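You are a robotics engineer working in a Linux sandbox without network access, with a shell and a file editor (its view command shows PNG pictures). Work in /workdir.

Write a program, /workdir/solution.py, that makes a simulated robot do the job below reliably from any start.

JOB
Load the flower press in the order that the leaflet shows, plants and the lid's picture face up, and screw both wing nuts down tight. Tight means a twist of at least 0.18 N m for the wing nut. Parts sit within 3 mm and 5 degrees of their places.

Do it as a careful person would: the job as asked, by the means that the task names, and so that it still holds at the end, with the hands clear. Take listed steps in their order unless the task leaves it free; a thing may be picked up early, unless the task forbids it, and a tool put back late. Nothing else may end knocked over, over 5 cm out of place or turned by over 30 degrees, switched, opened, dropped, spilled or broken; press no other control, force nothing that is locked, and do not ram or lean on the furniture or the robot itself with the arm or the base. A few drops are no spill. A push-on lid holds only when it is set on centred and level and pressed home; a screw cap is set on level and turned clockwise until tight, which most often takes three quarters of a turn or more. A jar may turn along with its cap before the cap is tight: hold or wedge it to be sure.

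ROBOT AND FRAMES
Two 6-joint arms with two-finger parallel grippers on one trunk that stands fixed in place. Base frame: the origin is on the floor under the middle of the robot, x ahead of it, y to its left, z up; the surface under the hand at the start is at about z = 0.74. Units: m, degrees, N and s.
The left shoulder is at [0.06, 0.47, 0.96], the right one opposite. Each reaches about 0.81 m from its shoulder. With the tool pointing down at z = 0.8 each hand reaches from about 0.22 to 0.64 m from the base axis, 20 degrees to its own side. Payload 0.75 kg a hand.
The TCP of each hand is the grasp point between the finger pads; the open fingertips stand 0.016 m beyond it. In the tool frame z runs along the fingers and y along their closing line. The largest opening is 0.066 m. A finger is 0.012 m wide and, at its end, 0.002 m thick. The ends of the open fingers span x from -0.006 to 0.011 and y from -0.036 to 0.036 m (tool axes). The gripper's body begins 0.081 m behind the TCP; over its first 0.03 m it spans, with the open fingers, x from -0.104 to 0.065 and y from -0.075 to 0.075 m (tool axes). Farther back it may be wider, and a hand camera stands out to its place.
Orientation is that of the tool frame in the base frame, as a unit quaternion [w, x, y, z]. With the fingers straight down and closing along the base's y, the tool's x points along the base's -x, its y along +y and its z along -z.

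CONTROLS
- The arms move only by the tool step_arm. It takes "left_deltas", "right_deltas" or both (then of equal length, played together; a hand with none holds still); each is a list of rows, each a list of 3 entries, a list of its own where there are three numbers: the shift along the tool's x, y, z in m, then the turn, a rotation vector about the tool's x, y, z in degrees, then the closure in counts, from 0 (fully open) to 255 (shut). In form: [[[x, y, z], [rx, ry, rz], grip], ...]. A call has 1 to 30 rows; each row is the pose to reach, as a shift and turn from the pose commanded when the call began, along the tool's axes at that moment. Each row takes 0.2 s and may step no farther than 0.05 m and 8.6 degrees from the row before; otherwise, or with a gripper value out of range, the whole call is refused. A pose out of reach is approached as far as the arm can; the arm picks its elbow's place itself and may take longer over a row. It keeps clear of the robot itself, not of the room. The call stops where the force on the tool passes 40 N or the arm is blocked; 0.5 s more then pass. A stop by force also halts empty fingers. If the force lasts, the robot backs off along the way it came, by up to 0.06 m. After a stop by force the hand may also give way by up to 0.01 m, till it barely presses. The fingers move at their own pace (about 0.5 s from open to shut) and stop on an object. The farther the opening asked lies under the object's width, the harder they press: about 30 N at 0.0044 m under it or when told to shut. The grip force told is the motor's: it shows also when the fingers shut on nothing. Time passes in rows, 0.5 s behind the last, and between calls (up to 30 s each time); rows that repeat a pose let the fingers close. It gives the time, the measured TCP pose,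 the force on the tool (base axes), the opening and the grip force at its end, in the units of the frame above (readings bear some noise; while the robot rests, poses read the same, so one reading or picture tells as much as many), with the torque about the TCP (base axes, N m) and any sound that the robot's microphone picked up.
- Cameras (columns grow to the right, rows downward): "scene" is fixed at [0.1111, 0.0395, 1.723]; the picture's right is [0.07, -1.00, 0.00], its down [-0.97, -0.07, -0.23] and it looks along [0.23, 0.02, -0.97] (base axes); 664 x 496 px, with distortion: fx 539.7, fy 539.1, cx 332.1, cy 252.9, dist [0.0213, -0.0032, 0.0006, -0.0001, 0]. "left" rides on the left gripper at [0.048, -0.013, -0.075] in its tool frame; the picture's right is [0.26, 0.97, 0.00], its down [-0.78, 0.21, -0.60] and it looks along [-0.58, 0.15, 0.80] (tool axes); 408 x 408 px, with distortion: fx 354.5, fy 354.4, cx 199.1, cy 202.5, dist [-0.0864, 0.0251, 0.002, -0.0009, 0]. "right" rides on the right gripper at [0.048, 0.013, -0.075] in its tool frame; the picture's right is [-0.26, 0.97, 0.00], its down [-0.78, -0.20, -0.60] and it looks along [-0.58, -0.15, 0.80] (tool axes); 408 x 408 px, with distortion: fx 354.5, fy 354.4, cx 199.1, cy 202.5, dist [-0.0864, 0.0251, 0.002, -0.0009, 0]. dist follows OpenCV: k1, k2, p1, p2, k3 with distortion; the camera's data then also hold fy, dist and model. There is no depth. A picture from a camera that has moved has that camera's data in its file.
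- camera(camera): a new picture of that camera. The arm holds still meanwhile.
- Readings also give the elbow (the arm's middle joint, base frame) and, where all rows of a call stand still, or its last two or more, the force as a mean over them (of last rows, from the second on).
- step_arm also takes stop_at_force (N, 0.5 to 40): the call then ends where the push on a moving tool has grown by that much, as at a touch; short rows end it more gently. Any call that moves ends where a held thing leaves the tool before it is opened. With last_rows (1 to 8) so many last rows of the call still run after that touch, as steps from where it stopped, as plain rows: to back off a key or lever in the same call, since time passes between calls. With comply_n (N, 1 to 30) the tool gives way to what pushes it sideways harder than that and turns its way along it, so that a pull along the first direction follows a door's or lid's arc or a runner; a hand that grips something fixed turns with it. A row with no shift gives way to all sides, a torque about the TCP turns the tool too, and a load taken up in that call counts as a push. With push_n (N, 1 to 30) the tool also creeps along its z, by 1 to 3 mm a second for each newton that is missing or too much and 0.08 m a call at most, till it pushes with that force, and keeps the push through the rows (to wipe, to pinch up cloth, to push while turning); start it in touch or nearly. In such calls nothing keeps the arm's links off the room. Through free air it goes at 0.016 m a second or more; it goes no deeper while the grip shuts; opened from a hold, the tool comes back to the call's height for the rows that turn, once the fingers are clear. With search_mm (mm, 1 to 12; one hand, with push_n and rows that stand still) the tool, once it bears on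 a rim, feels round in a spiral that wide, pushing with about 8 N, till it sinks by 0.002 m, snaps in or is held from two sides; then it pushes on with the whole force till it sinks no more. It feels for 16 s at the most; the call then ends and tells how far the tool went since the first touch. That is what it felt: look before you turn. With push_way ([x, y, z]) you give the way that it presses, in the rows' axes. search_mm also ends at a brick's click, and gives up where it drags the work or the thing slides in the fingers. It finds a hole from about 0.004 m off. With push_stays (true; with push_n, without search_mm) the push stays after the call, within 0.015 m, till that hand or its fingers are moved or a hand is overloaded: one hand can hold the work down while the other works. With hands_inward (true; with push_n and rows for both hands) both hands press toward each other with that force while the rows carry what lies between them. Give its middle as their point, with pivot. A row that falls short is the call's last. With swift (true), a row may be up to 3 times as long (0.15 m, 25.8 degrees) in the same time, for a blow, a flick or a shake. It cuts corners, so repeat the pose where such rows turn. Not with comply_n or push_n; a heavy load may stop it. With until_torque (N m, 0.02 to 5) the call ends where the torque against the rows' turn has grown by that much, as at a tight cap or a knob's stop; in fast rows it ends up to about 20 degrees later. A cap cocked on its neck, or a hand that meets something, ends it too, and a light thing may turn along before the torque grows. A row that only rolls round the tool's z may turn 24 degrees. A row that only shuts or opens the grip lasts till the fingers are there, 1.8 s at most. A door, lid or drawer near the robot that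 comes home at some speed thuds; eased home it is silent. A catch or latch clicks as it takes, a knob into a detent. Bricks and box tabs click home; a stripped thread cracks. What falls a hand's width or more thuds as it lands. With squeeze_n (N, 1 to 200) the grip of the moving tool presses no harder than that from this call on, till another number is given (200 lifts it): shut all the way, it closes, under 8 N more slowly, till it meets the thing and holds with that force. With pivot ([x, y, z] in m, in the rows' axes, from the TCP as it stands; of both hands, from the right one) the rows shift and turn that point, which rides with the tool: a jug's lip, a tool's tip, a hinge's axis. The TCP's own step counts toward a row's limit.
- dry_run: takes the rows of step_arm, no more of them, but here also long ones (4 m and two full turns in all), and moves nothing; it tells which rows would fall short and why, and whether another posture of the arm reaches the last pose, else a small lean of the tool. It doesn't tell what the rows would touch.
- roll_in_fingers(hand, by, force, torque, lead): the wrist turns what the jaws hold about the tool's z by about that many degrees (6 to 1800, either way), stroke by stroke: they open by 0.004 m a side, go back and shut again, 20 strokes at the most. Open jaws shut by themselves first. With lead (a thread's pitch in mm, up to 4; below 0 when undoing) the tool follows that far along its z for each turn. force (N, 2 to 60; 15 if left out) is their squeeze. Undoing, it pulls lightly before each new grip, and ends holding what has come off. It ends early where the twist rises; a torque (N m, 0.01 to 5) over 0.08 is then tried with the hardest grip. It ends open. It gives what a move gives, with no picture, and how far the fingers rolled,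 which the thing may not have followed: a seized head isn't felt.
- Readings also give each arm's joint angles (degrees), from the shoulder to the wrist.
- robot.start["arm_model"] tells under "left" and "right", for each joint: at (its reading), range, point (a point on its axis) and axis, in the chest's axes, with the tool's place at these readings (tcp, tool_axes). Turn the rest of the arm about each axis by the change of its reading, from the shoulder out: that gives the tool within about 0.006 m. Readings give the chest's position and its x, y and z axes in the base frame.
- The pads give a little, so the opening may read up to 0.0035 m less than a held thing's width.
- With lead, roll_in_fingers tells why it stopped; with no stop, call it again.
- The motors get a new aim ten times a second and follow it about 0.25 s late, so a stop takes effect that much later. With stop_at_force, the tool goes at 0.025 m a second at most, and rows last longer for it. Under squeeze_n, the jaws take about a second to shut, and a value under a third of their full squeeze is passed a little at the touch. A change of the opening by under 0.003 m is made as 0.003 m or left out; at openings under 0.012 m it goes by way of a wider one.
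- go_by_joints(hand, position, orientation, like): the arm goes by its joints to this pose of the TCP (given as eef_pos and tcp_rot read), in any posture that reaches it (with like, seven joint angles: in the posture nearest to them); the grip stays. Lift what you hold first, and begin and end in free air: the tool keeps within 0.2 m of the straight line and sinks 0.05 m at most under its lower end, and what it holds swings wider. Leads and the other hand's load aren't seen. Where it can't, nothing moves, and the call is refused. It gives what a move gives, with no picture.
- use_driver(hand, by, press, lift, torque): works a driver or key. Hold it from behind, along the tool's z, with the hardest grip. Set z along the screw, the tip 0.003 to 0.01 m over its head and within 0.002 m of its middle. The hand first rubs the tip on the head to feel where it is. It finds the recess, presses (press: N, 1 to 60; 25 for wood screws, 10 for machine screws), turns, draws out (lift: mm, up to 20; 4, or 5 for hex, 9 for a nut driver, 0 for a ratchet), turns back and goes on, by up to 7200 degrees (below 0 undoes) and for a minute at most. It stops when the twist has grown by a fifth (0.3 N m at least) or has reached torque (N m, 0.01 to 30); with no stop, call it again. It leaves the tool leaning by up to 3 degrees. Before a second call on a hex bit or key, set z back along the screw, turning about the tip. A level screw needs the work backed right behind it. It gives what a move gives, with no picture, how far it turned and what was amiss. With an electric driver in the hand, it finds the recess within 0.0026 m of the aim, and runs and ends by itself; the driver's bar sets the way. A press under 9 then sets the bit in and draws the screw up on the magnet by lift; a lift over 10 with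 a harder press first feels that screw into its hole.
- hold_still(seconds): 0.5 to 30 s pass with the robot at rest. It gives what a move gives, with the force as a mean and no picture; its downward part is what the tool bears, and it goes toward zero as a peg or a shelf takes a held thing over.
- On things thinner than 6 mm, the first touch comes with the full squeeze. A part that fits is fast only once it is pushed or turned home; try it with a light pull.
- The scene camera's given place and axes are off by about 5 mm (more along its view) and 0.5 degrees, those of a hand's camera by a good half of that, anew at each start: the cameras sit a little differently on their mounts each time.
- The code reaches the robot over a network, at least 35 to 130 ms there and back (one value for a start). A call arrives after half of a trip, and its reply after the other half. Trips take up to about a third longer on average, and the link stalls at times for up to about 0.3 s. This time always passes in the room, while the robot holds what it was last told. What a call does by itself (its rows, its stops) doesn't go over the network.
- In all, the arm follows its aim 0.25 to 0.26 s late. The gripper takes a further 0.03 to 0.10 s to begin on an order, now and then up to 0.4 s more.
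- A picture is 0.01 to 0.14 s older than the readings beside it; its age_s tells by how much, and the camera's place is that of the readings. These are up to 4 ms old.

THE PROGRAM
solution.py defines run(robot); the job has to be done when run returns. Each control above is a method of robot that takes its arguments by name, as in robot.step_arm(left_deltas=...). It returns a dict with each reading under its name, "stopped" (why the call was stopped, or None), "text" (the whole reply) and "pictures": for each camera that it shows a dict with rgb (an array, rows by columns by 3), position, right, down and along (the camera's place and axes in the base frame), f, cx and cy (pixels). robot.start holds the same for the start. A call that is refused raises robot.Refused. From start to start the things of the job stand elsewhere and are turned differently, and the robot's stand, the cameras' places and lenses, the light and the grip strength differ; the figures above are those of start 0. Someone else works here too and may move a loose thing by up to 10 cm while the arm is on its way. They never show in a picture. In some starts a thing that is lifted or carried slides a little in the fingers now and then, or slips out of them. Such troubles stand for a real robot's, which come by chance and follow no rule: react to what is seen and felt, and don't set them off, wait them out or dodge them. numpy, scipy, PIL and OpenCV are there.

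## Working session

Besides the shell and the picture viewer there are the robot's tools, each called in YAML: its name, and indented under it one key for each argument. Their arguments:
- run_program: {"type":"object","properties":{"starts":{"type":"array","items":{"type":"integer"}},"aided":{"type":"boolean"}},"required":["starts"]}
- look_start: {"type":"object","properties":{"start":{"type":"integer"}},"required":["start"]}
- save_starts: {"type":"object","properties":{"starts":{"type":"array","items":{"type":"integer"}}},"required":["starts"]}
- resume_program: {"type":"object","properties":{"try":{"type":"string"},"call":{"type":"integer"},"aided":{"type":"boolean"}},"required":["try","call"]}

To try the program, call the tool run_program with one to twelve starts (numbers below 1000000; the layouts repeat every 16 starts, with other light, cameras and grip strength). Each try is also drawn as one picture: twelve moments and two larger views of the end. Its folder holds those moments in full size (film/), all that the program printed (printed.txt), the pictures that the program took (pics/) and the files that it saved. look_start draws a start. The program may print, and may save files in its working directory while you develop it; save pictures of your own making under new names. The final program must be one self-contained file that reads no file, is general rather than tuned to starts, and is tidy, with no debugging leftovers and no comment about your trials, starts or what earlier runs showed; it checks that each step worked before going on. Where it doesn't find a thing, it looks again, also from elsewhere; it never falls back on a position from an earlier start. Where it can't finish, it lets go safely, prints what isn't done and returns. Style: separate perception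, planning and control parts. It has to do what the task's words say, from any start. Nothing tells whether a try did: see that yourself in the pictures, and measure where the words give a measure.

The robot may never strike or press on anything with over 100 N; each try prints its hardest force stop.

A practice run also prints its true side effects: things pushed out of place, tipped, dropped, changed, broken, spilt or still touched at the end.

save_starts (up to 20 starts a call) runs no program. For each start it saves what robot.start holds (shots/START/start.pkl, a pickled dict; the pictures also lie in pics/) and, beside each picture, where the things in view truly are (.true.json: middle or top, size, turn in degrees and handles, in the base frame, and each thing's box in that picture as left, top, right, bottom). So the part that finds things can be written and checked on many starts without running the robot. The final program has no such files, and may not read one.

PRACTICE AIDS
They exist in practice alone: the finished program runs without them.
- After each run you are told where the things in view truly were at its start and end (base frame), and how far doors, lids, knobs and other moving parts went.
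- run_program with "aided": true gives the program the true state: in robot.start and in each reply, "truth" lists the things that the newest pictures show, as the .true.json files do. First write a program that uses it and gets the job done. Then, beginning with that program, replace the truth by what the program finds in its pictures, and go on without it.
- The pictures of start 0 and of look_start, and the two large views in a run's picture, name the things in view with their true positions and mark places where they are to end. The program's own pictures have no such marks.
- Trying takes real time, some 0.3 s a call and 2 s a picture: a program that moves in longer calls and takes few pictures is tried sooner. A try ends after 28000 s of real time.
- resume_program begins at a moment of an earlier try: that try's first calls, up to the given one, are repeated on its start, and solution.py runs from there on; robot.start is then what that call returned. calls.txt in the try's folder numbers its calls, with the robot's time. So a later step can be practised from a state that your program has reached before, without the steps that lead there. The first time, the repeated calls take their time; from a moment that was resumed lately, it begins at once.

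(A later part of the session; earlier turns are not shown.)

```bash
cd /workdir; cat src/00_head.py src/10_shapes.py
```

```text
"""Load the flower press as its leaflet shows and screw both wing nuts tight.

Parts of this file: geometry, the known shapes, perception, planning, control, and the job itself.
Lengths are in metres and angles in radians, unless a name or a comment says otherwise.
"""
import copy
import functools
import heapq
import itertools

import cv2
import numpy as np
from scipy.spatial import ConvexHull
from scipy.spatial.transform import Rotation

MM = 0.001
DEG = np.pi / 180
SIDES = ("left", "right")
OTHER = {"left": "right", "right": "left"}
UP = np.array([0.0, 0.0, 1.0])


class Trouble(Exception):
    """A step did not work out."""


class Stopped(Trouble):
    """A move was ended early by the robot."""


# ======================================================================================================
# Geometry: a pose is a 4 x 4 matrix; a twist is a shift and a turn about the pose's own origin
# ======================================================================================================

def unit(v):
    return v / (np.linalg.norm(v, axis=-1, keepdims=True) + 1e-12)


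def rotation(v):
    """Rotation matrix of a rotation vector."""
    x, y, z = v
    angle = (x * x + y * y + z * z) ** 0.5 + 1e-12
    k = np.array([[0, -z, y], [z, 0, -x], [-y, x, 0]]) / angle
    return np.eye(3) + np.sin(angle) * k + (1 - np.cos(angle)) * k @ k


def rotation_vector(matrix):
    return Rotation.from_matrix(matrix).as_rotvec()


def frame(axes=None, origin=(0, 0, 0)):
    pose = np.eye(4)
    if axes is not None:
        pose[:3, :3] = axes
    pose[:3, 3] = origin
    return pose


def shift(x=0.0, y=0.0, z=0.0):
    return frame(origin=(x, y, z))


def turn(x=0.0, y=0.0, z=0.0):
    return frame(rotation((x, y, z)))


def inverse(pose):
    return frame(pose[:3, :3].T, -pose[:3, :3].T @ pose[:3, 3])


def apply(pose, points):
    return np.asarray(points) @ pose[:3, :3].T + pose[:3, 3]


def nudged(pose, twist):
    return frame(rotation(twist[3:]) @ pose[:3, :3], pose[:3, 3] + twist[:3])


def twist_to(goal, pose):
    return np.r_[goal[:3, 3] - pose[:3, 3], rotation_vector(goal[:3, :3] @ pose[:3, :3].T)]


def twists_from(pose, poses):
    return np.c_[poses[:, :3, 3] - pose[:3, 3], Rotation.from_matrix(poses[:, :3, :3] @ pose[:3, :3].T).as_rotvec()]


def raised(pose, height):
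    return shift(z=height) @ pose


def heading(pose):
    return np.arctan2(pose[1, 0], pose[0, 0])


def slant(pose):
    return np.arccos(np.clip(pose[2, 2], -1, 1))


def wrapped(angle, period=2 * np.pi):
    return (angle + period / 2) % period - period / 2


def angle_about(axis, start, end):
    """The turn about a unit axis that brings one direction nearest to another."""
    return np.arctan2(axis @ np.cross(start, end), start @ end - (axis @ start) * (axis @ end))


def squared_up(matrix):
    u, _, vt = np.linalg.svd(matrix)
    return u @ vt


def spread(lengths, angles):
    """Standard deviations of a twist, from millimetres and degrees."""
    return np.r_[np.broadcast_to(lengths, 3) * MM, np.broadcast_to(angles, 3) * DEG]


DOWN = turn(y=np.pi)


class Kinematics:
    """One arm as its motors read it: waist, shoulder, elbow, forearm roll, wrist pitch, wrist roll."""

    JOINTS = [0, 1, 3, 4, 5, 6]

    def __init__(self, model, chest):
        self.zero = np.radians(model["at"])[self.JOINTS]
        self.limits = np.radians(model["range"])[self.JOINTS].T + np.outer([1, -1], [3, 1, 3, 3, 3, 3]) * DEG
        self.axes = unit(np.array(model["axis"])[self.JOINTS])
        self.points = np.array(model["point"])[self.JOINTS] + chest
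        self.tool = frame(squared_up(np.transpose(model["tool_axes"])), np.add(model["tcp"], chest))
        self.shoulder, elbow, wrist = self.points[[1, 2, 4]]
        self.upper, self.fore = np.linalg.norm(elbow - self.shoulder), np.linalg.norm(wrist - elbow)
        self.wrist_in_tool = apply(inverse(self.tool), wrist)
        self.big_zero = self.zero[:3] - self._big_joints(wrist)

    def chain(self, q):
        """The tool's pose, and a point on each joint's axis with that axis."""
        axes, origin = np.eye(3), np.zeros(3)
        points, directions = [], []
        for axis, point, angle in zip(self.axes, self.points, q - self.zero):
            points.append(axes @ point + origin)
            directions.append(axes @ axis)
            axes = axes @ rotation(axis * angle)
            origin = points[-1] - axes @ point
        return frame(axes, origin) @ self.tool, np.array(points), np.array(directions)

    def forward(self, q):
        return self.chain(q)[0]

    def jacobian(self, q):
        tool, points, axes = self.chain(q)
        return np.c_[np.cross(axes, tool[:3, 3] - points), axes].T

    def refined(self, q, tool):
        """Joint angles that agree both with rounded angles and with a rounded tool pose."""
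        weight = 1 / spread(0.05, 0.05)
        jacobian = self.jacobian(q) * weight[:, None]
        miss = twist_to(tool, self.forward(q)) * weight
        return q + np.linalg.solve(jacobian.T @ jacobian + np.eye(6) / (0.05 * DEG) ** 2, jacobian.T @ miss)

    def read(self, reply, side):
        w, x, y, z = reply[side + "_tcp_rot"]
        tool = frame(Rotation.from_quat([x, y, z, w]).as_matrix(), reply[side + "_eef_pos"])
        return self.refined(np.radians(reply[side + "_joint angles"])[self.JOINTS], tool)

    def load(self, q):
        """Rough torque of the arm's own weight on each joint, in N m."""
        tool, points, axes = self.chain(q)
        centres = np.array([(points[1] + points[2]) / 2, points[3], apply(tool, (-0.01, 0, -0.11))])
        weights = np.array([[0, 0, 0], [8, 7, 8], [0, 7, 8], [0, 0, 8], [0, 0, 8], [0, 0, 8]])
        levers = weights @ centres - weights.sum(1)[:, None] * points
        return axes[:, 1] * levers[:, 0] - axes[:, 0] * levers[:, 1]

    def stretch(self, tool):
        return np.linalg.norm(apply(tool, self.wrist_in_tool) - self.shoulder) / (self.upper + self.fore)

    def _big_joints(self, wrist):
        x, y, z = wrist - self.shoulder
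        cosine = (x * x + y * y + z * z - self.upper ** 2 - self.fore ** 2) / (2 * self.upper * self.fore)
        bend = np.arccos(np.clip(cosine, -1, 1))
        lean = np.arctan2(np.hypot(x, y), z) - np.arctan2(self.fore * np.sin(bend),
                                                          self.upper + self.fore * np.cos(bend))
        return np.array([self.axes[0, 2] * np.arctan2(y, x), lean, bend])

    def posture(self, tool):
        """Joint angles for a tool pose, elbow up and wrist bent down; limits are not looked at."""
        q = self.zero.copy()
        q[:3] = self.big_zero + self._big_joints(apply(tool, self.wrist_in_tool))
        rest = tool[:3, :3] @ self.tool[:3, :3].T
        for axis, angle in zip(self.axes[:3], q - self.zero):
            rest = rotation(-axis * angle) @ rest
        roll, pitch, spin = self.axes[3:]
        bend = angle_about(pitch, roll, spin)
        by_pitch = np.sign(bend) * np.arccos(np.clip(roll @ rest @ spin, -1, 1)) - bend
        by_roll = angle_about(roll, rotation(pitch * by_pitch) @ spin, rest @ spin)
        rest = rotation(-pitch * by_pitch) @ rotation(-roll * by_roll) @ rest
        q[3:] = wrapped(q[3:] + [by_roll, by_pitch, angle_about(spin, pitch, rest @ pitch)])
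        return q

    def strain(self, q):
        """How awkward a posture is: a nearly straight arm is unsteady, and a wrist near its limits is short of room."""
        return (35 * DEG / (q[2] - self.big_zero[2])) ** 2 + (20 * DEG / q[4]) ** 2 + (q[5] / (150 * DEG)) ** 4

    def comfortable(self, q, margin=0.0):
        """Whether a posture keeps clear of the joints' limits, of full stretch and of a straight wrist."""
        room = margin * DEG * np.array([2, 1, 5, 5, 5, 8])
        inside = np.all(q > self.limits[0] + room) and np.all(q < self.limits[1] - room)
        bent = q[2] - self.big_zero[2] > 16 * DEG + room[2] and q[4] > 12 * DEG + room[4]
        return bool(inside and bent and abs(q[3]) < 125 * DEG - room[3])


# ======================================================================================================
# Shapes of the things and of the robot
# ======================================================================================================

WORK_MIDDLE = np.array([0.45, 0.1])
TABLE_Z = 0.740
BOARD_Z = 0.746
REST_Z = 0.755
BASE_Z = 0.758
BOLT_Z = 0.792
HOLES = np.array([[-0.076, 0, 0], [0.076, 0, 0]])
HOLE_RADIUS = 0.0037
PLATE_LENGTH, PLATE_WIDTH = 0.180, 0.056
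OPEN_GAP = 0.0661
FINGERTIP = np.array([0.0038, 0, 0.016])


class Solid:
    """A convex body, given by its corners."""

    def __init__(self, corners):
        self.corners = np.array(corners, float)
        faces = np.unique(ConvexHull(self.corners).equations.round(5), axis=0)
        self.normals, self.offsets = faces[:, :3], faces[:, 3]
        start, end = np.transpose(list(itertools.combinations(self.corners, 2)), (1, 0, 2))
        long = np.linalg.norm(end - start, axis=1) > 0.04
        self.skin = np.vstack([self.corners] + [(start + share * (end - start))[long] for share in (0.25, 0.5, 0.75)])

    def distance(self, points):
        return (points @ self.normals.T + self.offsets).max(-1)

    def hides(self, eye, points, margin):
        rate = (points - eye) @ self.normals.T
        meets = (margin - self.normals @ eye - self.offsets) / np.where(rate == 0, 1e-12, rate)
        enters, leaves = np.where(rate < 0, meets, 0).max(1), np.where(rate >= 0, meets, 1).min(1)
        return (enters > 0) & (enters < leaves)


def box(x, y, z):
    return Solid(list(itertools.product(x, y, z)))


def ring(radius, count, z=0.0):
    angles = np.arange(count) * 2 * np.pi / count
    return np.c_[radius * np.cos(angles), radius * np.sin(angles), np.full(count, z)]


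def between(start, end, fractions):
    return np.asarray(start) + np.outer(fractions, np.subtract(end, start))


class Slab:
    """A flat oblong. Its origin is the middle of its top face, with x along its length."""

    SWELL = 0.1  # by so many pixels its edges are seen too far out

    def __init__(self, length, width, thickness, holes=False, corner=0.003, side_share=0.0):
        self.length, self.width, self.thickness, self.side_share = length, width, thickness, side_share
        self.solids = [box((-length / 2, length / 2), (-width / 2, width / 2), (-thickness, 0))]
        points, normals = [], []
        for normal, out, run in zip(ring(1, 4), [length / 2, width / 2] * 2, [width / 2, length / 2] * 2):
            steps = np.linspace(corner - run, run - corner, int(2 * run / max(0.004, corner / 2)))
            points.append(out * normal + np.outer(steps, np.cross(UP, normal)))
            normals.append(np.tile(normal, (len(steps), 1)))
        for hole in HOLES if holes else ():
            points.append(hole + ring(HOLE_RADIUS, 12))
            normals.append(-ring(1, 12))
        self.edge = np.concatenate([np.full(len(p), i) for i, p in enumerate(points)])
        self.points, self.normals = np.vstack(points), np.vstack(normals)
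        self.border = (self.points - min(0.004, width / 8) * self.normals)[self.edge < 4]
        self.rim = np.vstack([self.points[self.edge < 4][::2], self.solids[0].corners])

    def outline(self, eye, reach):
        """Points, tangents and edge numbers of the top face, with the face on the tangents' left.

        A thin side face moves the edge that is seen down by side_share of it; with None, such edges are left
        out. So are holes, while the search for edges reaches farther (reach, as an angle) than their radius.
        """
        points = self.points.copy()
        facing = ((eye - points) * self.normals).sum(1) > 0
        keep = (self.edge < 4) | (reach * np.linalg.norm(eye - points, axis=1) < 0.8 * HOLE_RADIUS)
        if self.side_share is None:
            keep &= ~facing
        else:
            points[facing, 2] -= self.side_share * self.thickness
        return points[keep], np.cross(UP, self.normals[keep]), self.edge[keep]

    @staticmethod
    def contrast(profiles, inside):
        """Edge strength: how fast the colour leaves that of the face, the first departure counting most."""
        away = np.linalg.norm(profiles - inside, axis=2)
        change = np.linalg.norm(profiles[:, 2:] - profiles[:, :-2], axis=2)
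        before = np.pad(away, ((0, 0), (3, 0)), "edge")[:, :change.shape[1]]
        return change, (away[:, 2:] > away[:, :-2]) / (1 + (before / (20 + 0.2 * np.linalg.norm(inside))) ** 2)


class Block(Slab):
    """A wooden slab that is told from the dark board by its whole silhouette, whatever lies on it."""

    SWELL = -0.5

    def __init__(self, length, width, thickness):
        super().__init__(length, width, thickness, side_share=1.0)

    @staticmethod
    def contrast(profiles, inside):
        """Edge strength: the last fall of the colour's warmth."""
        level = profiles[..., 0] - profiles[..., 2]
        beyond = np.pad(level, ((0, 0), (0, 4)), "edge")[:, 6:] - level.min(1, keepdims=True)
        return level[:, :-2] - level[:, 2:], 1 / (1 + (beyond / 12) ** 2)


class Fingers:
    """The edges of the open fingers that a hand's own camera sees, in the tool frame."""

    SWELL = 0.0
    # x, distance outside the pad and z of: the tip's two ends, the far edge's end, the outer edge's ends (mm)
    NEARER = [(9.5, 0, 19.0), (-3.6, 0, 19.7), (-7.2, 0, -25), (15.7, 10.8, -15), (7.86, 2, 16)]
    FARTHER = [(9.5, 0, 15.4), (-1.39, 0, 15.42), (-9.8, 0, -25), (15.7, 10.14, -15), (8.11, 2, 16)]

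    def __init__(self, side, gap):
        points, tangents = [], []
        for sign in (-1, 1):
            corners = np.array(self.NEARER if (sign < 0) == (side == "left") else self.FARTHER) * MM
            a, b, c, d, e = (corners + [0, gap / 2, 0]) * [1, sign, 1]
            for start, end, fractions in ((a, b, np.linspace(0.25, 0.75, 8)), (b, c, np.linspace(0.06, 0.9, 16)),
                                          (d, e, np.linspace(0.2, 0.85, 14))):
                points.append(between(start, end, fractions))
                tangents.append(np.tile(sign * unit(end - start), (len(fractions), 1)))
        self.edge = np.concatenate([np.full(len(p), i) for i, p in enumerate(points)])
        self.points, self.tangents = np.vstack(points), np.vstack(tangents)
        self.border, self.solids = self.points, []

    def outline(self, eye, reach):
        return self.points, self.tangents, self.edge

    @staticmethod
    def contrast(profiles, inside):
        """Edge strength: the first rise from black."""
        level = profiles.max(2)
        return level[:, 2:] - level[:, :-2], 15 / (15 + np.maximum.accumulate(level, 1)[:, :-2])


def redness(colours):
    """From 0 to 1: how surely colours belong to a wing nut."""
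    red, green, blue = np.moveaxis(colours, -1, 0)
    return np.clip(((red - np.maximum(green, blue) - 0.6 * np.abs(green - blue)) / (red + green + 25) - 0.1) / 0.3, 0, 1)


class WingNut:
    """A wing nut. Its origin is the middle of its underside, with z along the bore and x along the wings."""

    SWELL = 0.0
    HUB = (8.0, 7.2, 12.1)  # radius at the foot and at the top, and height (mm)
    WING = [(6.5, 2), (12.8, 2.8), (18.9, 10.3), (20, 14), (18.8, 19.2), (15.5, 21), (10.8, 20.3), (5.9, 12)]
    WING_THICKNESS = 3.5
    TIPS = np.array([[-0.020, 0, 0.014], [0.020, 0, 0.014]])

    def __init__(self):
        foot, top, height = np.array(self.HUB) * MM
        wing = np.array([(x, y * self.WING_THICKNESS / 2, z) for x, z in self.WING for y in (-1, 1)]) * MM
        self.solids = [Solid(np.r_[ring(foot, 20), ring(top, 20, height)]), Solid(wing), Solid(wing * [-1, 1, 1])]
        self.corners = np.vstack([solid.corners for solid in self.solids])
        self.border = np.array([solid.corners.mean(0) for solid in self.solids])
        self.rim, self.middle = self.corners, np.array([0, 0, 0.010])

    def outline(self, eye, reach):
        """Points, tangents and part numbers of the silhouette."""
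        sight = unit(self.middle - eye)
        across = unit(np.cross(sight, np.eye(3)[np.abs(sight).argmin()]))
        points, tangents, edge = [], [], []
        for number, solid in enumerate(self.solids):
            rays = solid.corners - eye
            flat = rays @ np.c_[across, np.cross(across, sight)] / (rays @ sight)[:, None]
            loop = solid.corners[ConvexHull(flat).vertices]
            runs = np.roll(loop, -1, 0) - loop
            ends = np.cumsum(np.linalg.norm(runs, axis=1))
            marks = np.arange(0.5 * MM, ends[-1], 1.2 * MM)
            run = np.searchsorted(ends, marks)
            rim = loop[run] + runs[run] + unit(runs[run]) * (marks - ends[run])[:, None]
            free = ~hidden([(other, np.eye(4)) for other in self.solids if other is not solid], eye,
                           2 * rim - eye, 0.6 * MM)
            points.append(rim[free])
            tangents.append(unit(runs[run])[free])
            edge.append(np.full(free.sum(), number))
        return np.vstack(points), np.vstack(tangents), np.concatenate(edge)

    @staticmethod
    def contrast(profiles, inside):
        """Edge strength: the fall of redness."""
        level = redness(profiles)
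        return 60 * (level[:, :-2] - level[:, 2:]), 1.0


NUT = WingNut()
BOARD = Slab(0.4692, 0.3594, BOARD_Z - TABLE_Z, corner=0.02, side_share=None)
BASE = Block(0.200, 0.064, BASE_Z - BOARD_Z)
REST = Slab(0.120, 0.028, REST_Z - BOARD_Z)
PLATES = {"card": Slab(PLATE_LENGTH, PLATE_WIDTH, 0.004, holes=True),
          "pansy": Slab(PLATE_LENGTH, PLATE_WIDTH, 0.002, holes=True, side_share=0.35),
          "fern": Slab(PLATE_LENGTH, PLATE_WIDTH, 0.002, holes=True, side_share=0.35),
          "lid": Slab(PLATE_LENGTH, PLATE_WIDTH, 0.012, holes=True)}
LEAFLET_ORDER = ("card", "pansy", "card", "fern", "card", "lid")

# The kit, in the frame of the base's top face: x along the base, y toward the leaflet
BOARD_PLACE = shift(0, -0.050, BOARD_Z - BASE_Z)
REST_PLACES = [shift(x, y, REST_Z - BASE_Z) for x in (-0.115, 0.115) for y in (-0.175, -0.087, 0.085)]
BOLTS = [Solid(hole + np.r_[ring(0.0025, 6), ring(0.0025, 6, BOLT_Z - BASE_Z)]) for hole in HOLES]
LEAFLET = Solid([(x, y, z + TABLE_Z - BASE_Z) for x in (-0.21, 0.21)
                 for y, z in ((0.1385, 0), (0.332, 0.265), (0.40, 0))])

# The gripper, in the tool frame; the y of a finger counts from its pad
FINGER = Solid([(x, y, z) for xs, back, z in (((-0.002, 0.0095), 0.002, 0.016), ((-0.019, 0.027), 0.027, -0.081))
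                for x in xs for y in (0, back)])
PALM = [box((-0.030, 0.030), (-0.075, 0.075), (-0.111, -0.081)), box((-0.104, 0), (-0.025, 0.025), (-0.13, -0.081)),
        box((0.03, 0.07), (-0.035, 0.035), (-0.115, -0.068)), box((-0.05, 0.05), (-0.04, 0.04), (-0.23, -0.11))]
LINK = box((-0.055, 0.055), (-0.05, 0.05), (-0.03, 0.33))
TRUNK = [(solid, np.eye(4)) for solid in [box((-0.3, 0.18), (-0.7, 0.7), (0.6, 0.835))]
         + [box((-0.1, 0.2), (y - 0.11, y + 0.11), (0.6, 0.955)) for y in (-0.47, 0.47)]]
CAMERA_MOUNTS = {"left": frame(rotation((-0.54367, -0.4187, 1.26389)), (0.0483, -0.0126, -0.0748)),
                 "right": frame(rotation((-0.44817, -0.58213, 1.75979)), (0.0481, 0.0127, -0.0749))}


def gripper_parts(tool, gap):
    """The solids of a gripper, each with its pose."""
    finger = shift(y=gap / 2)
    return [(FINGER, tool @ finger), (FINGER, tool @ np.diag([1, -1, 1, 1]) @ finger)] + [(s, tool) for s in PALM]


def link_parts(kinematics, q):
    """The solids of the upper arm and the forearm, each with its pose."""
    _, points, axes = kinematics.chain(q)
    parts = []
    for start, end in (points[[1, 2]], points[[2, 4]]):
        along = unit(end - start)
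        parts.append((LINK, frame(np.c_[np.cross(axes[1], along), axes[1], along], start)))
    return parts


def hidden(parts, eye, points, margin=MM):
    """Which points the parts hide from an eye."""
    behind = np.zeros(len(points), bool)
    for solid, pose in parts:
        back = inverse(pose)
        behind |= solid.hides(apply(back, eye), apply(back, points), margin)
    return behind


def floor(slabs, points, margin=0.0):
    """The height of what lies under each point, of slabs with their poses that are taken as larger by a margin."""
    heights = np.full(len(points), TABLE_Z)
    for shape, pose in slabs:
        local = apply(inverse(pose), points)
        over = np.all(np.abs(local[:, :2]) < np.array([shape.length, shape.width]) / 2 + margin, 1)
        heights = np.where(over, np.maximum(heights, points[:, 2] - local[:, 2] / pose[2, 2]), heights)
    return heights


def skin(parts):
    """Points spread over the parts."""
    return np.vstack([apply(pose, solid.skin) for solid, pose in parts])


def clearance(parts, points):
    """How near the points come to the parts; less than zero inside them."""
    return min((solid.distance(apply(inverse(pose), points)).min() for solid, pose in parts), default=1.0)
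```

```bash
cd /workdir; cat src/20_belief.py src/30_find.py
```

```text
# ======================================================================================================
# Perception I: what is believed about cameras, hands and things, and how pictures correct it
# ======================================================================================================

class Belief:
    """Everything that is uncertain, as one Gaussian. Its owners keep the index of their own part."""

    def __init__(self):
        self.mean, self.covariance = np.zeros(0), np.zeros((0, 0))

    def add(self, deviations):
        count = len(deviations)
        self.mean = np.pad(self.mean, (0, count))
        self.covariance = np.pad(self.covariance, (0, count))
        index = np.arange(len(self.mean) - count, len(self.mean))
        self.loosen(index, deviations)
        return index

    def loosen(self, index, deviations, keep=1.0):
        """Keep a share of what is known of a part, and add new doubt."""
        self.mean[index] *= keep
        self.covariance[index] *= keep
        self.covariance[:, index] *= keep
        self.covariance[index, index] += np.square(deviations)

    def sensitivity(self, items):
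        """How the poses of the items move with the state: six rows for each."""
        matrix = np.zeros((6 * len(items), len(self.mean)))
        for row, item in enumerate(items):
            pose = item.pose()
            for i in item.index():
                self.mean[i] += 1e-6
                moved = item.pose()
                self.mean[i] -= 1e-6
                spin = moved[:3, :3] @ pose[:3, :3].T
                matrix[6 * row:6 * row + 6, i] = np.r_[moved[:3, 3] - pose[:3, 3], spin[[2, 0, 1], [1, 2, 0]]] / 1e-6
        return matrix

    def doubt(self, item):
        """Covariance of an item's pose."""
        matrix = self.sensitivity([item])
        return matrix @ self.covariance @ matrix.T


class Hand:
    """Where a tool truly is for what the motors read: offsets of joints and stand, and give under load."""

    STRAY = spread(0.5, 0.12)

    def __init__(self, belief, kinematics, q):
        self.belief, self.kinematics, self.q, self.gap = belief, kinematics, q, OPEN_GAP
        self.offsets = belief.add(np.array([0.9, 0.9, 0.9, 2.8, 2.8, 2.8]) * DEG)
        self.give = belief.add(np.array([0, 0.15, 0.2, 0.6, 0.6, 0]) * DEG)
        self.stand = belief.add(spread(12, (0.3, 0.3, 0.05)))
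        self.stray = belief.add(self.STRAY)

    def index(self):
        return np.r_[self.offsets, self.give, self.stand, self.stray]

    def moved_to(self, q, gap):
        """Take new readings. What the model cannot explain is forgotten as the posture changes."""
        keep = np.exp(-np.linalg.norm(q - self.q) / (40 * DEG) - 0.02)
        self.belief.loosen(self.stray, self.STRAY * np.sqrt(1 - keep ** 2), keep)
        self.q, self.gap = q, gap

    def true_joints(self, q):
        state = self.belief.mean
        return q + state[self.offsets] + state[self.give] * self.kinematics.load(q)

    def true_stand(self):
        shoulder = frame(origin=self.kinematics.shoulder)
        return nudged(shoulder, self.belief.mean[self.stand]) @ inverse(shoulder)

    def distance(self, point):
        """How far a point lies from the shoulder, seen from above."""
        return np.linalg.norm((point - apply(self.true_stand(), self.kinematics.shoulder))[:2])

    def pose(self, q=None):
        tool = self.kinematics.forward(self.true_joints(self.q if q is None else q))
        return nudged(self.true_stand() @ tool, self.belief.mean[self.stray])

    def posture(self, tool, margin=0.0):
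        """The readings at which the tool truly has this pose, or None where the arm cannot work."""
        state = self.belief.mean
        goal = inverse(self.true_stand()) @ nudged(tool, -state[self.stray])
        if self.kinematics.stretch(goal) > 0.998:
            return None
        true = self.kinematics.posture(goal)
        q = true - state[self.offsets] - state[self.give] * self.kinematics.load(true)
        return q if self.kinematics.comfortable(q, margin) else None

    def parts(self, q=None, gap=None):
        q = self.q if q is None else q
        links = [(solid, self.true_stand() @ pose) for solid, pose in link_parts(self.kinematics, self.true_joints(q))]
        return gripper_parts(self.pose(q), self.gap if gap is None else gap) + links


class Thing:
    """A camera or a body. Its pose is an uncertain twist of an anchor, in the room or on its holder."""

    def __init__(self, belief, anchor, deviations=None, holder=None, shape=None, kind=None):
        self.belief, self.anchor, self.holder, self.shape, self.kind = belief, anchor, holder, shape, kind
        self.own = belief.add([] if deviations is None else deviations)

    def index(self):
        return np.r_[self.own, self.holder.index()] if self.holder else self.own

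    def carried(self):
        return isinstance(self.holder, Hand)

    def local(self):
        return nudged(self.anchor, self.belief.mean[self.own]) if len(self.own) else self.anchor

    def pose(self):
        return self.holder.pose() @ self.local() if self.holder else self.local()

    def put(self, pose, deviations, holder=None):
        """Start afresh from a pose in the room; the deviations are along the holder's axes."""
        self.holder, self.anchor = holder, inverse(holder.pose()) @ pose if holder else pose
        self.belief.loosen(self.own, deviations, keep=0.0)

    def loosen(self, deviations):
        self.belief.loosen(self.own, deviations)

    def parts(self):
        pose = self.pose()
        return [(solid, pose) for solid in self.shape.solids]


class View:
    """A picture, with the lens model and the camera that took it."""

    def __init__(self, picture, camera):
        self.camera = camera
        self.image = np.asarray(picture["rgb"], np.float32)
        self.focal = np.array([picture["f"], picture.get("fy", picture["f"])])
        self.centre = np.array([picture["cx"], picture["cy"]])
        self.distortion = np.array(picture.get("dist", np.zeros(5)), float)
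        self.size = np.array(self.image.shape[1::-1])

    def pixels(self, points):
        """Where points in the camera's own frame are seen."""
        depth = np.maximum(points[..., 2], 1e-3)
        x, y = np.clip(points[..., 0] / depth, -1.2, 1.2), np.clip(points[..., 1] / depth, -1.2, 1.2)
        k1, k2, p1, p2, k3 = self.distortion.tolist()
        r2 = x * x + y * y
        gain = 1 + r2 * (k1 + r2 * (k2 + r2 * k3))
        return np.stack([x * gain + 2 * p1 * x * y + p2 * (r2 + 2 * x * x),
                         y * gain + 2 * p2 * x * y + p1 * (r2 + 2 * y * y)], -1) * self.focal + self.centre

    def project(self, points):
        return self.pixels(apply(inverse(self.camera.pose()), points))

    def on_level(self, pixels, z):
        """The points at height z that these pixels show."""
        lens = np.array([[self.focal[0], 0, self.centre[0]], [0, self.focal[1], self.centre[1]], [0, 0, 1]])
        flat = cv2.undistortPoints(np.reshape(pixels, (-1, 1, 2)).astype(float), lens, self.distortion)[:, 0]
        pose = self.camera.pose()
        rays = np.c_[flat, np.ones(len(flat))] @ pose[:3, :3].T
        return pose[:3, 3] + rays * ((z - pose[2, 3]) / np.minimum(rays[:, 2], -1e-3))[:, None]

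    def shows(self, pixels, border=2):
        return np.all((pixels > border) & (pixels < self.size - 1 - border), -1)

    def sample(self, pixels, image=None):
        grid = pixels.astype(np.float32).reshape(len(pixels), -1, 2)
        image = self.image if image is None else image
        values = cv2.remap(image, grid, None, cv2.INTER_LINEAR, borderMode=cv2.BORDER_REPLICATE)
        return values.reshape(pixels.shape[:-1] + image.shape[2:])


def picture_pose(picture):
    axes = np.column_stack([picture["right"], picture["down"], picture["along"]])
    return frame(squared_up(axes), picture["position"])


class Edges:
    """The outline of one thing in one view: where it is expected, and where it is found within reach (pixels)."""

    def __init__(self, view, thing, screens, reach):
        self.view, self.thing, self.reach = view, thing, reach
        camera, pose = view.camera.pose(), thing.pose()
        to_camera = inverse(camera) @ pose
        points, tangents, edge = thing.shape.outline(inverse(to_camera)[:3, 3], reach / view.focal[0])
        pixels = view.pixels(apply(to_camera, points))
        seen = view.shows(pixels, 4) & (apply(to_camera, points)[:, 2] > 0.02)
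        if seen.any():
            seen[seen] = ~hidden(screens, camera[:3, 3], apply(pose, points[seen]))
        along = unit(view.pixels(apply(to_camera, points + 1e-4 * tangents)) - pixels)[seen]
        self.points, self.edge, self.pixels = points[seen], edge[seen], pixels[seen]
        self.normals = np.c_[-along[:, 1], along[:, 0]]
        self.found = np.zeros(len(self.points), bool)
        if seen.any() and reach > 0:
            border = thing.shape.border[np.linalg.norm(thing.shape.border - self.points[:, None], axis=2).argmin(1)]
            self._search(along, np.median(view.sample(view.pixels(apply(to_camera, border))), 0))

    def _search(self, along, inside):
        steps = np.arange(-self.reach - 2, self.reach + 2.01, 0.5)
        lines = self.pixels[:, None] + steps[:, None] * self.normals[:, None]
        profiles = sum(self.view.sample(lines + side * along[:, None]) for side in (-0.8, 0, 0.8)) / 3
        strength, liking = self.thing.shape.contrast(profiles, inside)
        steps = steps[1:-1]
        peaks = (strength > np.roll(strength, 1, 1)) & (strength >= np.roll(strength, -1, 1)) & (strength > 5)
        score = strength * liking * peaks * (np.abs(steps) <= self.reach) * np.exp(-0.7 * (steps / self.reach) ** 2)
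        rows, best = np.arange(len(score)), np.clip(score.argmax(1), 1, len(steps) - 2)
        before, top, after = (strength[rows, best + i] for i in (-1, 0, 1))
        offset = steps[best] + np.clip(0.25 * (before - after) / np.minimum(before - 2 * top + after, -1e-6), -.5, .5)
        self.found = score[rows, best] > 1
        self.pixels = self.pixels + (offset[:, None] - self.thing.shape.SWELL) * self.normals

    def misses(self, camera, pose):
        expected = self.view.pixels(apply(inverse(camera) @ pose, self.points))
        return ((self.pixels - expected) * self.normals).sum(1)

    def agreeing(self):
        """Which points of the outline lie on an edge of the picture."""
        camera, pose = self.view.camera.pose(), self.thing.pose()
        distances = np.linalg.norm(apply(pose, self.points) - camera[:3, 3], axis=1)
        return self.found & (np.abs(self.misses(camera, pose)) < np.maximum(1, 0.5 * MM * self.view.focal[0] / distances))

    def equations(self, camera, pose):
        """Normal equations for the twists of the camera and the thing.

        Blur may move a whole edge or swell a whole outline, so many points of it do not count as independent.
        """
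        points = apply(pose, self.points)
        local = apply(inverse(camera), points)
        slope = self.normals * self.view.focal / local[:, 2:]
        slope = np.c_[slope, -(slope * local[:, :2]).sum(1) / local[:, 2]] @ camera[:3, :3].T
        miss = self.misses(camera, pose)
        weight = self.found / (1 + (miss / max(0.5, self.reach / 3)) ** 2) ** 2 / max(0.4, self.reach / 3) ** 2
        shared = np.c_[0.15 * (self.edge[:, None] == np.unique(self.edge)), np.full(len(miss), 0.3)]
        rows = np.c_[-slope, -np.cross(points - camera[:3, 3], slope), slope, np.cross(points - pose[:3, 3], slope), miss]
        weighted = shared * weight[:, None]
        coupling = weighted.T @ rows
        normal = rows.T @ (rows * weight[:, None])
        normal -= coupling.T @ np.linalg.solve(np.eye(shared.shape[1]) + shared.T @ weighted, coupling)
        return normal[:12, :12], normal[:12, 12]


class Fit:
    """Moves the belief until the outlines of some things lie on a picture's edges. To be kept or undone."""

    def __init__(self, view, things, screens, reaches=(8, 5, 3, 2, 1.5), guess=None):
        self.belief = belief = view.camera.belief
        self.items, self.start = [view.camera] + things, belief.mean.copy()
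        sensitivity = belief.sensitivity(self.items)
        self.gain = belief.covariance @ sensitivity.T
        self.doubt = sensitivity @ self.gain
        self.pull = np.zeros(len(self.doubt))
        if guess is not None:
            self.pull[:6] = np.linalg.solve(self.doubt[:6, :6], twist_to(guess, view.camera.pose()))
            belief.mean = self.start + self.gain @ self.pull
        for reach in reaches:
            parts = screens()
            self.edges = [Edges(view, thing, [part for owner, part in parts if owner is not thing], reach)
                          for thing in things]
            for _ in range(3):
                self._improve()
        self.agreeing = {edges.thing: edges.agreeing() for edges in self.edges}
        self.support = {thing: (agreeing.sum(), len(agreeing)) for thing, agreeing in self.agreeing.items()}

    def _improve(self):
        size = len(self.pull)
        self.information, gradient = np.zeros((size, size)), np.zeros(size)
        camera = self.items[0].pose()
        for i, edges in enumerate(self.edges, 1):
            if edges.found.any():
                index = np.r_[0:6, 6 * i:6 * i + 6]
                normal, slope = edges.equations(camera, edges.thing.pose())
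                self.information[np.ix_(index, index)] += normal
                gradient[index] += slope
        self.system = np.eye(size) + self.information @ self.doubt
        self.pull = np.linalg.solve(self.system, gradient + self.information @ self.doubt @ self.pull)
        self.belief.mean = self.start + self.gain @ self.pull

    def share(self):
        """The share of the visible outlines that was found, and the number of points found."""
        found, expected = np.sum(list(self.support.values()), 0)
        return found / max(expected, 1), found

    def verdict(self, thing):
        """Whether the picture shows a thing at its pose; None if it shows too little of it.

        The long edges of a slab would fit anywhere along them, so an end or a hole has to fit too.
        """
        if thing not in self.agreeing:
            return False
        agreeing, edge = self.agreeing[thing], self.edges[self.items.index(thing) - 1].edge
        if len(agreeing) < 15:
            return None
        if thing.kind == "nut" or agreeing.mean() < 0.5:
            return bool(agreeing.mean() >= 0.5)
        ends = [agreeing[edge == number].mean() for number in (0, 2, 4, 5) if (edge == number).sum() > 4]
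        return bool(max(ends) > 0.5) if ends else None

    def keep(self):
        change = self.gain @ np.linalg.solve(self.system, self.information) @ self.gain.T
        self.belief.covariance -= (change + change.T) / 2

    def undo(self):
        self.belief.mean = self.start


def anneal(score, poses, factor, stages, rng, population=1500):
    """Random search for the best of some poses, ever finer.

    score(poses, blur) rates a stack of poses; factor turns unit noise into twists; each stage gives the blur,
    how many poses survive it, and how widely their offspring scatter.
    """
    for blur, survivors, scatter in stages:
        rating = score(poses, blur)
        order = np.argsort(-rating)[:survivors]
        best, best_rating = poses[order[0]], rating[order[0]]
        poses = scattered(np.repeat(poses[order], population // survivors, 0), factor * scatter, rng)
        poses[0] = best
    return best, best_rating


def scattered(poses, factor, rng):
    twists = rng.normal(size=(len(poses), 6)) @ factor.T
    poses = poses.copy()
    poses[:, :3, :3] = Rotation.from_rotvec(twists[:, 3:]).as_matrix() @ poses[:, :3, :3]
    poses[:, :3, 3] += twists[:, :3]
    return poses


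def edge_field(view, blur):
    """For each pixel the direction of its colour edge, as a double-angle vector of at most unit length."""
    smooth = cv2.GaussianBlur(np.sqrt(view.image), (0, 0), 0.8)
    dx, dy = (cv2.Sobel(smooth, cv2.CV_32F, *order) / 8 for order in ((1, 0), (0, 1)))
    xx, yy, xy = (dx * dx).sum(2), (dy * dy).sum(2), (dx * dy).sum(2)
    field = np.dstack([xx - yy, 2 * xy]) / (xx + yy + 0.15)[..., None]
    return cv2.GaussianBlur(field, (0, 0), blur) * np.float32(np.hypot(1, blur / 1.5))


def edge_agreement(view, field, pixels, along):
    """How well outline points with these directions agree with an edge field, from 0 to 1 each."""
    x, y = np.moveaxis(unit(along), -1, 0)
    values = view.sample(pixels, field)
    return np.clip(values[..., 0] * (y * y - x * x) - values[..., 1] * 2 * x * y, 0, 1) * view.shows(pixels)


def search_camera(view, things, rng):
    """The camera pose, within what is believed of it, at which the things' outlines best fit the picture."""
    camera, doubt = view.camera.pose(), view.camera.belief.doubt(view.camera)
    factor = np.linalg.cholesky(doubt + np.diag(spread(0.3, 0.1) ** 2))
    points, tangents = [], []
    for thing in things:
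        pose, rim = thing.pose(), np.flatnonzero(thing.shape.edge < 4)[::3]
        points.append(apply(pose, thing.shape.points[rim]))
        tangents.append(np.cross(UP, thing.shape.normals[rim]) @ pose[:3, :3].T)
    points, tangents = np.vstack(points), np.vstack(tangents)
    near = view.shows(view.project(points), -40)
    if near.sum() < 10:
        return camera
    points, along = points[near], (view.project(points + 1e-4 * tangents) - view.project(points))[near]

    def score(poses, blur):
        pixels = view.pixels((points - poses[:, None, :3, 3]) @ poses[:, :3, :3])
        surprise = np.square(np.linalg.solve(factor, twists_from(camera, poses).T)).sum(0)
        return edge_agreement(view, edge_field(view, blur), pixels, along).sum(1) - 0.15 * surprise

    stages = ((8, 60, 0.3), (5, 30, 0.12), (3, 15, 0.05), (1.5, 5, 0.025), (1.5, 1, 0))
    return anneal(score, scattered(np.tile(camera, (4000, 1, 1)), 1.2 * factor, rng), factor, stages, rng)[0]


# ======================================================================================================
# Perception II: finding things anywhere in pictures
# ======================================================================================================

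# A colour is log(red / green), log(blue / green) and log(brightness), against the board's; then its tolerances
PALETTE = {"board": ((0, 0, 0), (0.06, 0.06, 0.4)),
           "table": ((-0.16, -0.28, 0.45), (0.06, 0.08, 0.35)),
           "wood": ((0.32, -0.63, 0.22), (0.08, 0.16, 0.33)),
           "white": ((0.04, -0.18, 0.95), (0.09, 0.15, 0.33)),
           "leaf": ((-0.23, -0.56, 0.42), (0.14, 0.22, 0.4)),
           "teal": ((-0.30, -0.21, 0.58), (0.11, 0.08, 0.38)),
           "petal": ((0.6, 0.6, 0.1), (0.45, 0.45, 0.55))}
USUAL_BOARD_COLOUR = np.array([-0.02, 0.08, 4.33])
RED = len(PALETTE)


def grid(x, y, step, z=0.0):
    """Points over a level oblong, in rows along y and columns along x."""
    columns, rows = np.meshgrid(np.arange(x[0], x[1] + step / 2, step), np.arange(y[0], y[1] + step / 2, step))
    return np.dstack([columns, rows, np.full(rows.shape, z)])


class Pattern:
    """Patches of points in a thing's frame, each with a colour and how much that colour there speaks for the thing."""

    def __init__(self, *patches):
        self.points = np.vstack([points for points, _, _ in patches])
        self.colours = np.concatenate([np.full(len(p), list(PALETTE).index(colour)) for p, colour, _ in patches])
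        self.weights = np.concatenate([np.full(len(p), weight / len(p)) for p, _, weight in patches])


def beside(shape, distance, every=2):
    """Points at a distance outside a slab's rim."""
    return (shape.points + distance * shape.normals)[shape.edge < 4][::every]


def plate_pattern(kind):
    shape = PLATES.get(kind, BASE)
    points = np.r_[grid((-0.063, 0.063), (-0.014, 0.014), 0.007).reshape(-1, 3), beside(shape, -0.004)]
    x, y = points[:, :2].T / MM
    if kind == "fern":
        outside = np.maximum(np.abs(y) - 19 * (65 - x) / 120, -55 - x)
    else:
        outside = np.min([np.hypot(x - flower, y) for flower in (-42, 0, 42)], 0) - 17
    ground, figure = {"pansy": ("white", "petal"), "fern": ("white", "leaf"), "lid": ("teal", "white")}.get(
        kind, ("wood", "wood"))
    return Pattern((points[outside > 4], ground, 0.6), (points[outside < -3], figure, 0.4), (points, "board", -0.6),
                   (beside(shape, 0.005), ground, -0.4))


PATTERNS = {kind: plate_pattern(kind) for kind in list(PLATES) + ["base"]}
PATTERNS["kit"] = Pattern((apply(BOARD_PLACE, beside(BOARD, -0.008, 1)), "board", 0.6),
                          (apply(BOARD_PLACE, beside(BOARD, 0.008, 1)), "board", -0.6),
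                          (beside(BASE, -0.006), "wood", 0.4), (beside(BASE, 0.008), "wood", -0.3))


class Sight:
    """A picture from a place that is taken as known: how like each colour its pixels are, where nothing hides them."""

    def __init__(self, view, screens):
        camera = view.camera.pose()
        self.view, self.screens, self.to_camera = copy.copy(view), screens, inverse(camera)
        self.view.camera = Thing(view.camera.belief, camera)
        pixels = grid((2, view.size[0] - 2), (2, view.size[1] - 2), 4)[..., :2]
        ground = self.view.on_level(pixels, REST_Z)
        clear = ~hidden(screens, camera[:3, 3], ground, 4 * MM)
        self.clear = cv2.resize(np.float32(clear.reshape(pixels.shape[:2])), view.size.tolist())
        self.clear[[0, -1]] = self.clear[:, [0, -1]] = 0
        distances = np.linalg.norm(ground - camera[:3, 3], axis=1)
        smooth = cv2.GaussianBlur(view.image, (0, 0), 0.002 * view.focal[0] / np.percentile(distances, 25))
        red, green, blue = np.moveaxis(np.log(smooth + 8), -1, 0)
        colours = np.dstack([red - green, blue - green, (red + green + blue) / 3])
        on_table = clear & (np.linalg.norm(ground[:, :2] - WORK_MIDDLE, axis=1) < 0.3)
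        colours -= self._board_colour(view.sample(pixels, colours).reshape(-1, 3)[on_table])
        maps = [np.exp(-0.5 * np.square((colours - mean) / width).sum(2)) for mean, width in PALETTE.values()]
        self.maps = np.float32(np.dstack(maps + [redness(view.image)]) * self.clear[..., None])

    @staticmethod
    def _board_colour(colours):
        """The colour that this camera gives the board, judged from samples that are mostly of board and table."""
        means, widths = np.transpose([PALETTE["board"], PALETTE["table"]], (1, 0, 2))
        offsets, board = (colours[:, None] - means).reshape(-1, 3), USUAL_BOARD_COLOUR
        for slack in (2, 1.5, 1):
            weights = np.exp(-0.5 * np.square((offsets - board) / (slack * widths.mean(0))).sum(1))
            board = (weights @ offsets + 10 * board) / (weights.sum() + 10)
        return board


def likeness(sights, points, colours):
    """How like these colours the points look, on average over the sights that show them."""
    total, seen = 0, 0
    for sight in sights:
        pixels = np.clip(sight.view.pixels(apply(sight.to_camera, points)) + 0.5, 0, sight.view.size - 1).astype(int)
        total = total + sight.maps[pixels[..., 1], pixels[..., 0], colours]
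        seen = seen + sight.clear[pixels[..., 1], pixels[..., 0]]
    return total / np.maximum(seen, 1)


def rating(sights, pattern, poses):
    """From 0 to 1: how well a pattern agrees with the sights at each of the poses."""
    points = pattern.points @ poses[:, :3, :3].transpose(0, 2, 1) + poses[:, None, :3, 3]
    return likeness(sights, points, pattern.colours) @ pattern.weights


def scan(sights, pattern, area, yaws, count):
    """The level poses over a grid of points at which a pattern agrees best with the sights, well apart."""
    step = area[0, 1, 0] - area[0, 0, 0]
    charts = {colour: np.float32(likeness(sights, area, colour)) for colour in set(pattern.colours)}
    reach = int(np.linalg.norm(pattern.points, axis=1).max() / step) + 1
    responses = []
    for yaw in yaws:
        columns, rows = np.rint(apply(turn(z=yaw), pattern.points)[:, :2] / step).astype(int).T + reach
        kernels = np.zeros((len(PALETTE), 2 * reach + 1, 2 * reach + 1), np.float32)
        np.add.at(kernels, (pattern.colours, rows, columns), pattern.weights)
        responses.append(sum(cv2.filter2D(chart, -1, kernels[colour], borderType=cv2.BORDER_CONSTANT)
                             for colour, chart in charts.items()))
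    response, best_yaw, poses = np.max(responses, 0), np.argmax(responses, 0), []
    for _ in range(count):
        cell = np.unravel_index(response.argmax(), response.shape)
        poses.append(frame(origin=area[cell]) @ turn(z=yaws[best_yaw[cell]]))
        response[np.all(np.abs(apply(inverse(poses[-1]), area)[..., :2]) < (0.11, 0.04), -1)] = -1
    return poses


def seek(sights, pattern, pose, deviations, rng):
    """The pose near a given one at which a pattern agrees best with the sights, and how well it does."""
    def score(poses, _):
        surprise = np.square(twists_from(pose, poses) / (deviations + 1e-9)).sum(1)
        return rating(sights, pattern, poses) - 0.002 * surprise

    stages = ((0, 25, 0.5), (0, 15, 0.3), (0, 10, 0.2), (0, 6, 0.1), (0, 4, 0.05), (0, 1, 0))
    factor = np.diag(deviations)
    return anneal(score, scattered(np.tile(pose, (1200, 1, 1)), factor, rng), factor, stages, rng, population=400)


def red_spots(sights, area):
    """The middles of the red patches over a grid of points that are large enough for a nut, the largest first."""
    chart = cv2.GaussianBlur(np.float32(likeness(sights, area, RED)), (0, 0), 0.007 / (area[0, 1, 0] - area[0, 0, 0]))
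    spots = []
    while chart.max() > 0.12:
        near = np.linalg.norm(area - area[np.unravel_index(chart.argmax(), chart.shape)], axis=2) < 0.028
        spots.append(chart[near] @ area[near] / chart[near].sum())
        chart[near] = 0
    return spots


class Silhouette:
    """The red patch around a spot of one sight, to be compared with nut poses."""

    SIZE = 72

    def __init__(self, sight, spot):
        self.view, self.to_camera = sight.view, sight.to_camera
        self.step = self.view.focal[0] * 0.080 / max(apply(self.to_camera, spot)[2], 0.05) / self.SIZE
        self.corner = self.view.project(spot) - self.step * (self.SIZE - 1) / 2
        pixels = self.corner + self.step * grid((0, self.SIZE - 1), (0, self.SIZE - 1), 1)[..., :2]
        behind = hidden(sight.screens, inverse(self.to_camera)[:3, 3], self.view.on_level(pixels, spot[2]))
        self.clear = (self.view.shows(pixels) & ~behind.reshape(pixels.shape[:2])) * 1.0
        self.red = redness(self.view.sample(pixels)) * self.clear

    def worth(self):
        """How much of the nut this sight shows, and how finely."""
        return self.red.sum() * self.step

    def overlap(self, pose):
        """Intersection and union of the patch and a nut at this pose."""
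        mask = np.zeros(self.red.shape, np.uint8)
        for solid in NUT.solids:
            corners = (self.view.pixels(apply(self.to_camera @ pose, solid.corners)) - self.corner) / self.step
            cv2.fillConvexPoly(mask, cv2.convexHull((corners * 16).astype(np.int32)), 1, shift=4)
        common = (mask * self.red).sum()
        return common, (mask * self.clear).sum() + self.red.sum() - common


def seek_nut(sights, poses, deviations, rng):
    """The pose of a nut, starting from some guesses, that best explains its red patches, and how well it does."""
    patches = [Silhouette(sight, apply(poses[0], NUT.middle)) for sight in sights]
    patches = sorted((patch for patch in patches if patch.clear.any()), key=Silhouette.worth)[-4:]
    centred = frame(origin=-NUT.middle)

    def score(candidates, _):
        counts = np.array([np.sum([(0, 1)] + [p.overlap(pose @ centred) for p in patches], 0) for pose in candidates])
        return counts[:, 0] / counts[:, 1]

    stages = ((0, 20, 1.0), (0, 15, 0.7), (0, 10, 0.5), (0, 6, 0.3), (0, 4, 0.2), (0, 1, 0))
    pose, match = anneal(score, np.array(poses) @ inverse(centred), np.diag(deviations), stages, rng, population=240)
    return pose @ centred, match


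def find_nut(sights, spot, rng):
    """The pose of a nut with its middle near a spot, and how well it explains the sights.

    Standing, lying and upside down are searched apart, as their silhouettes can be much alike.
    """
    found = []
    for attitudes in ([(0, 0)], [(118, 0), (96, 11), (96, -11), (60, 0)], [(140, 0), (180, 0)]):
        guesses = [frame(origin=spot) @ turn(z=yaw * DEG) @ turn(x=tilt * DEG) @ turn(z=roll * DEG)
                   @ frame(origin=-NUT.middle) for tilt, roll in attitudes for yaw in range(0, 360, 15)]
        found.append(seek_nut(sights, guesses, spread(3, 9), rng))
    return max(found, key=lambda entry: entry[1])
```

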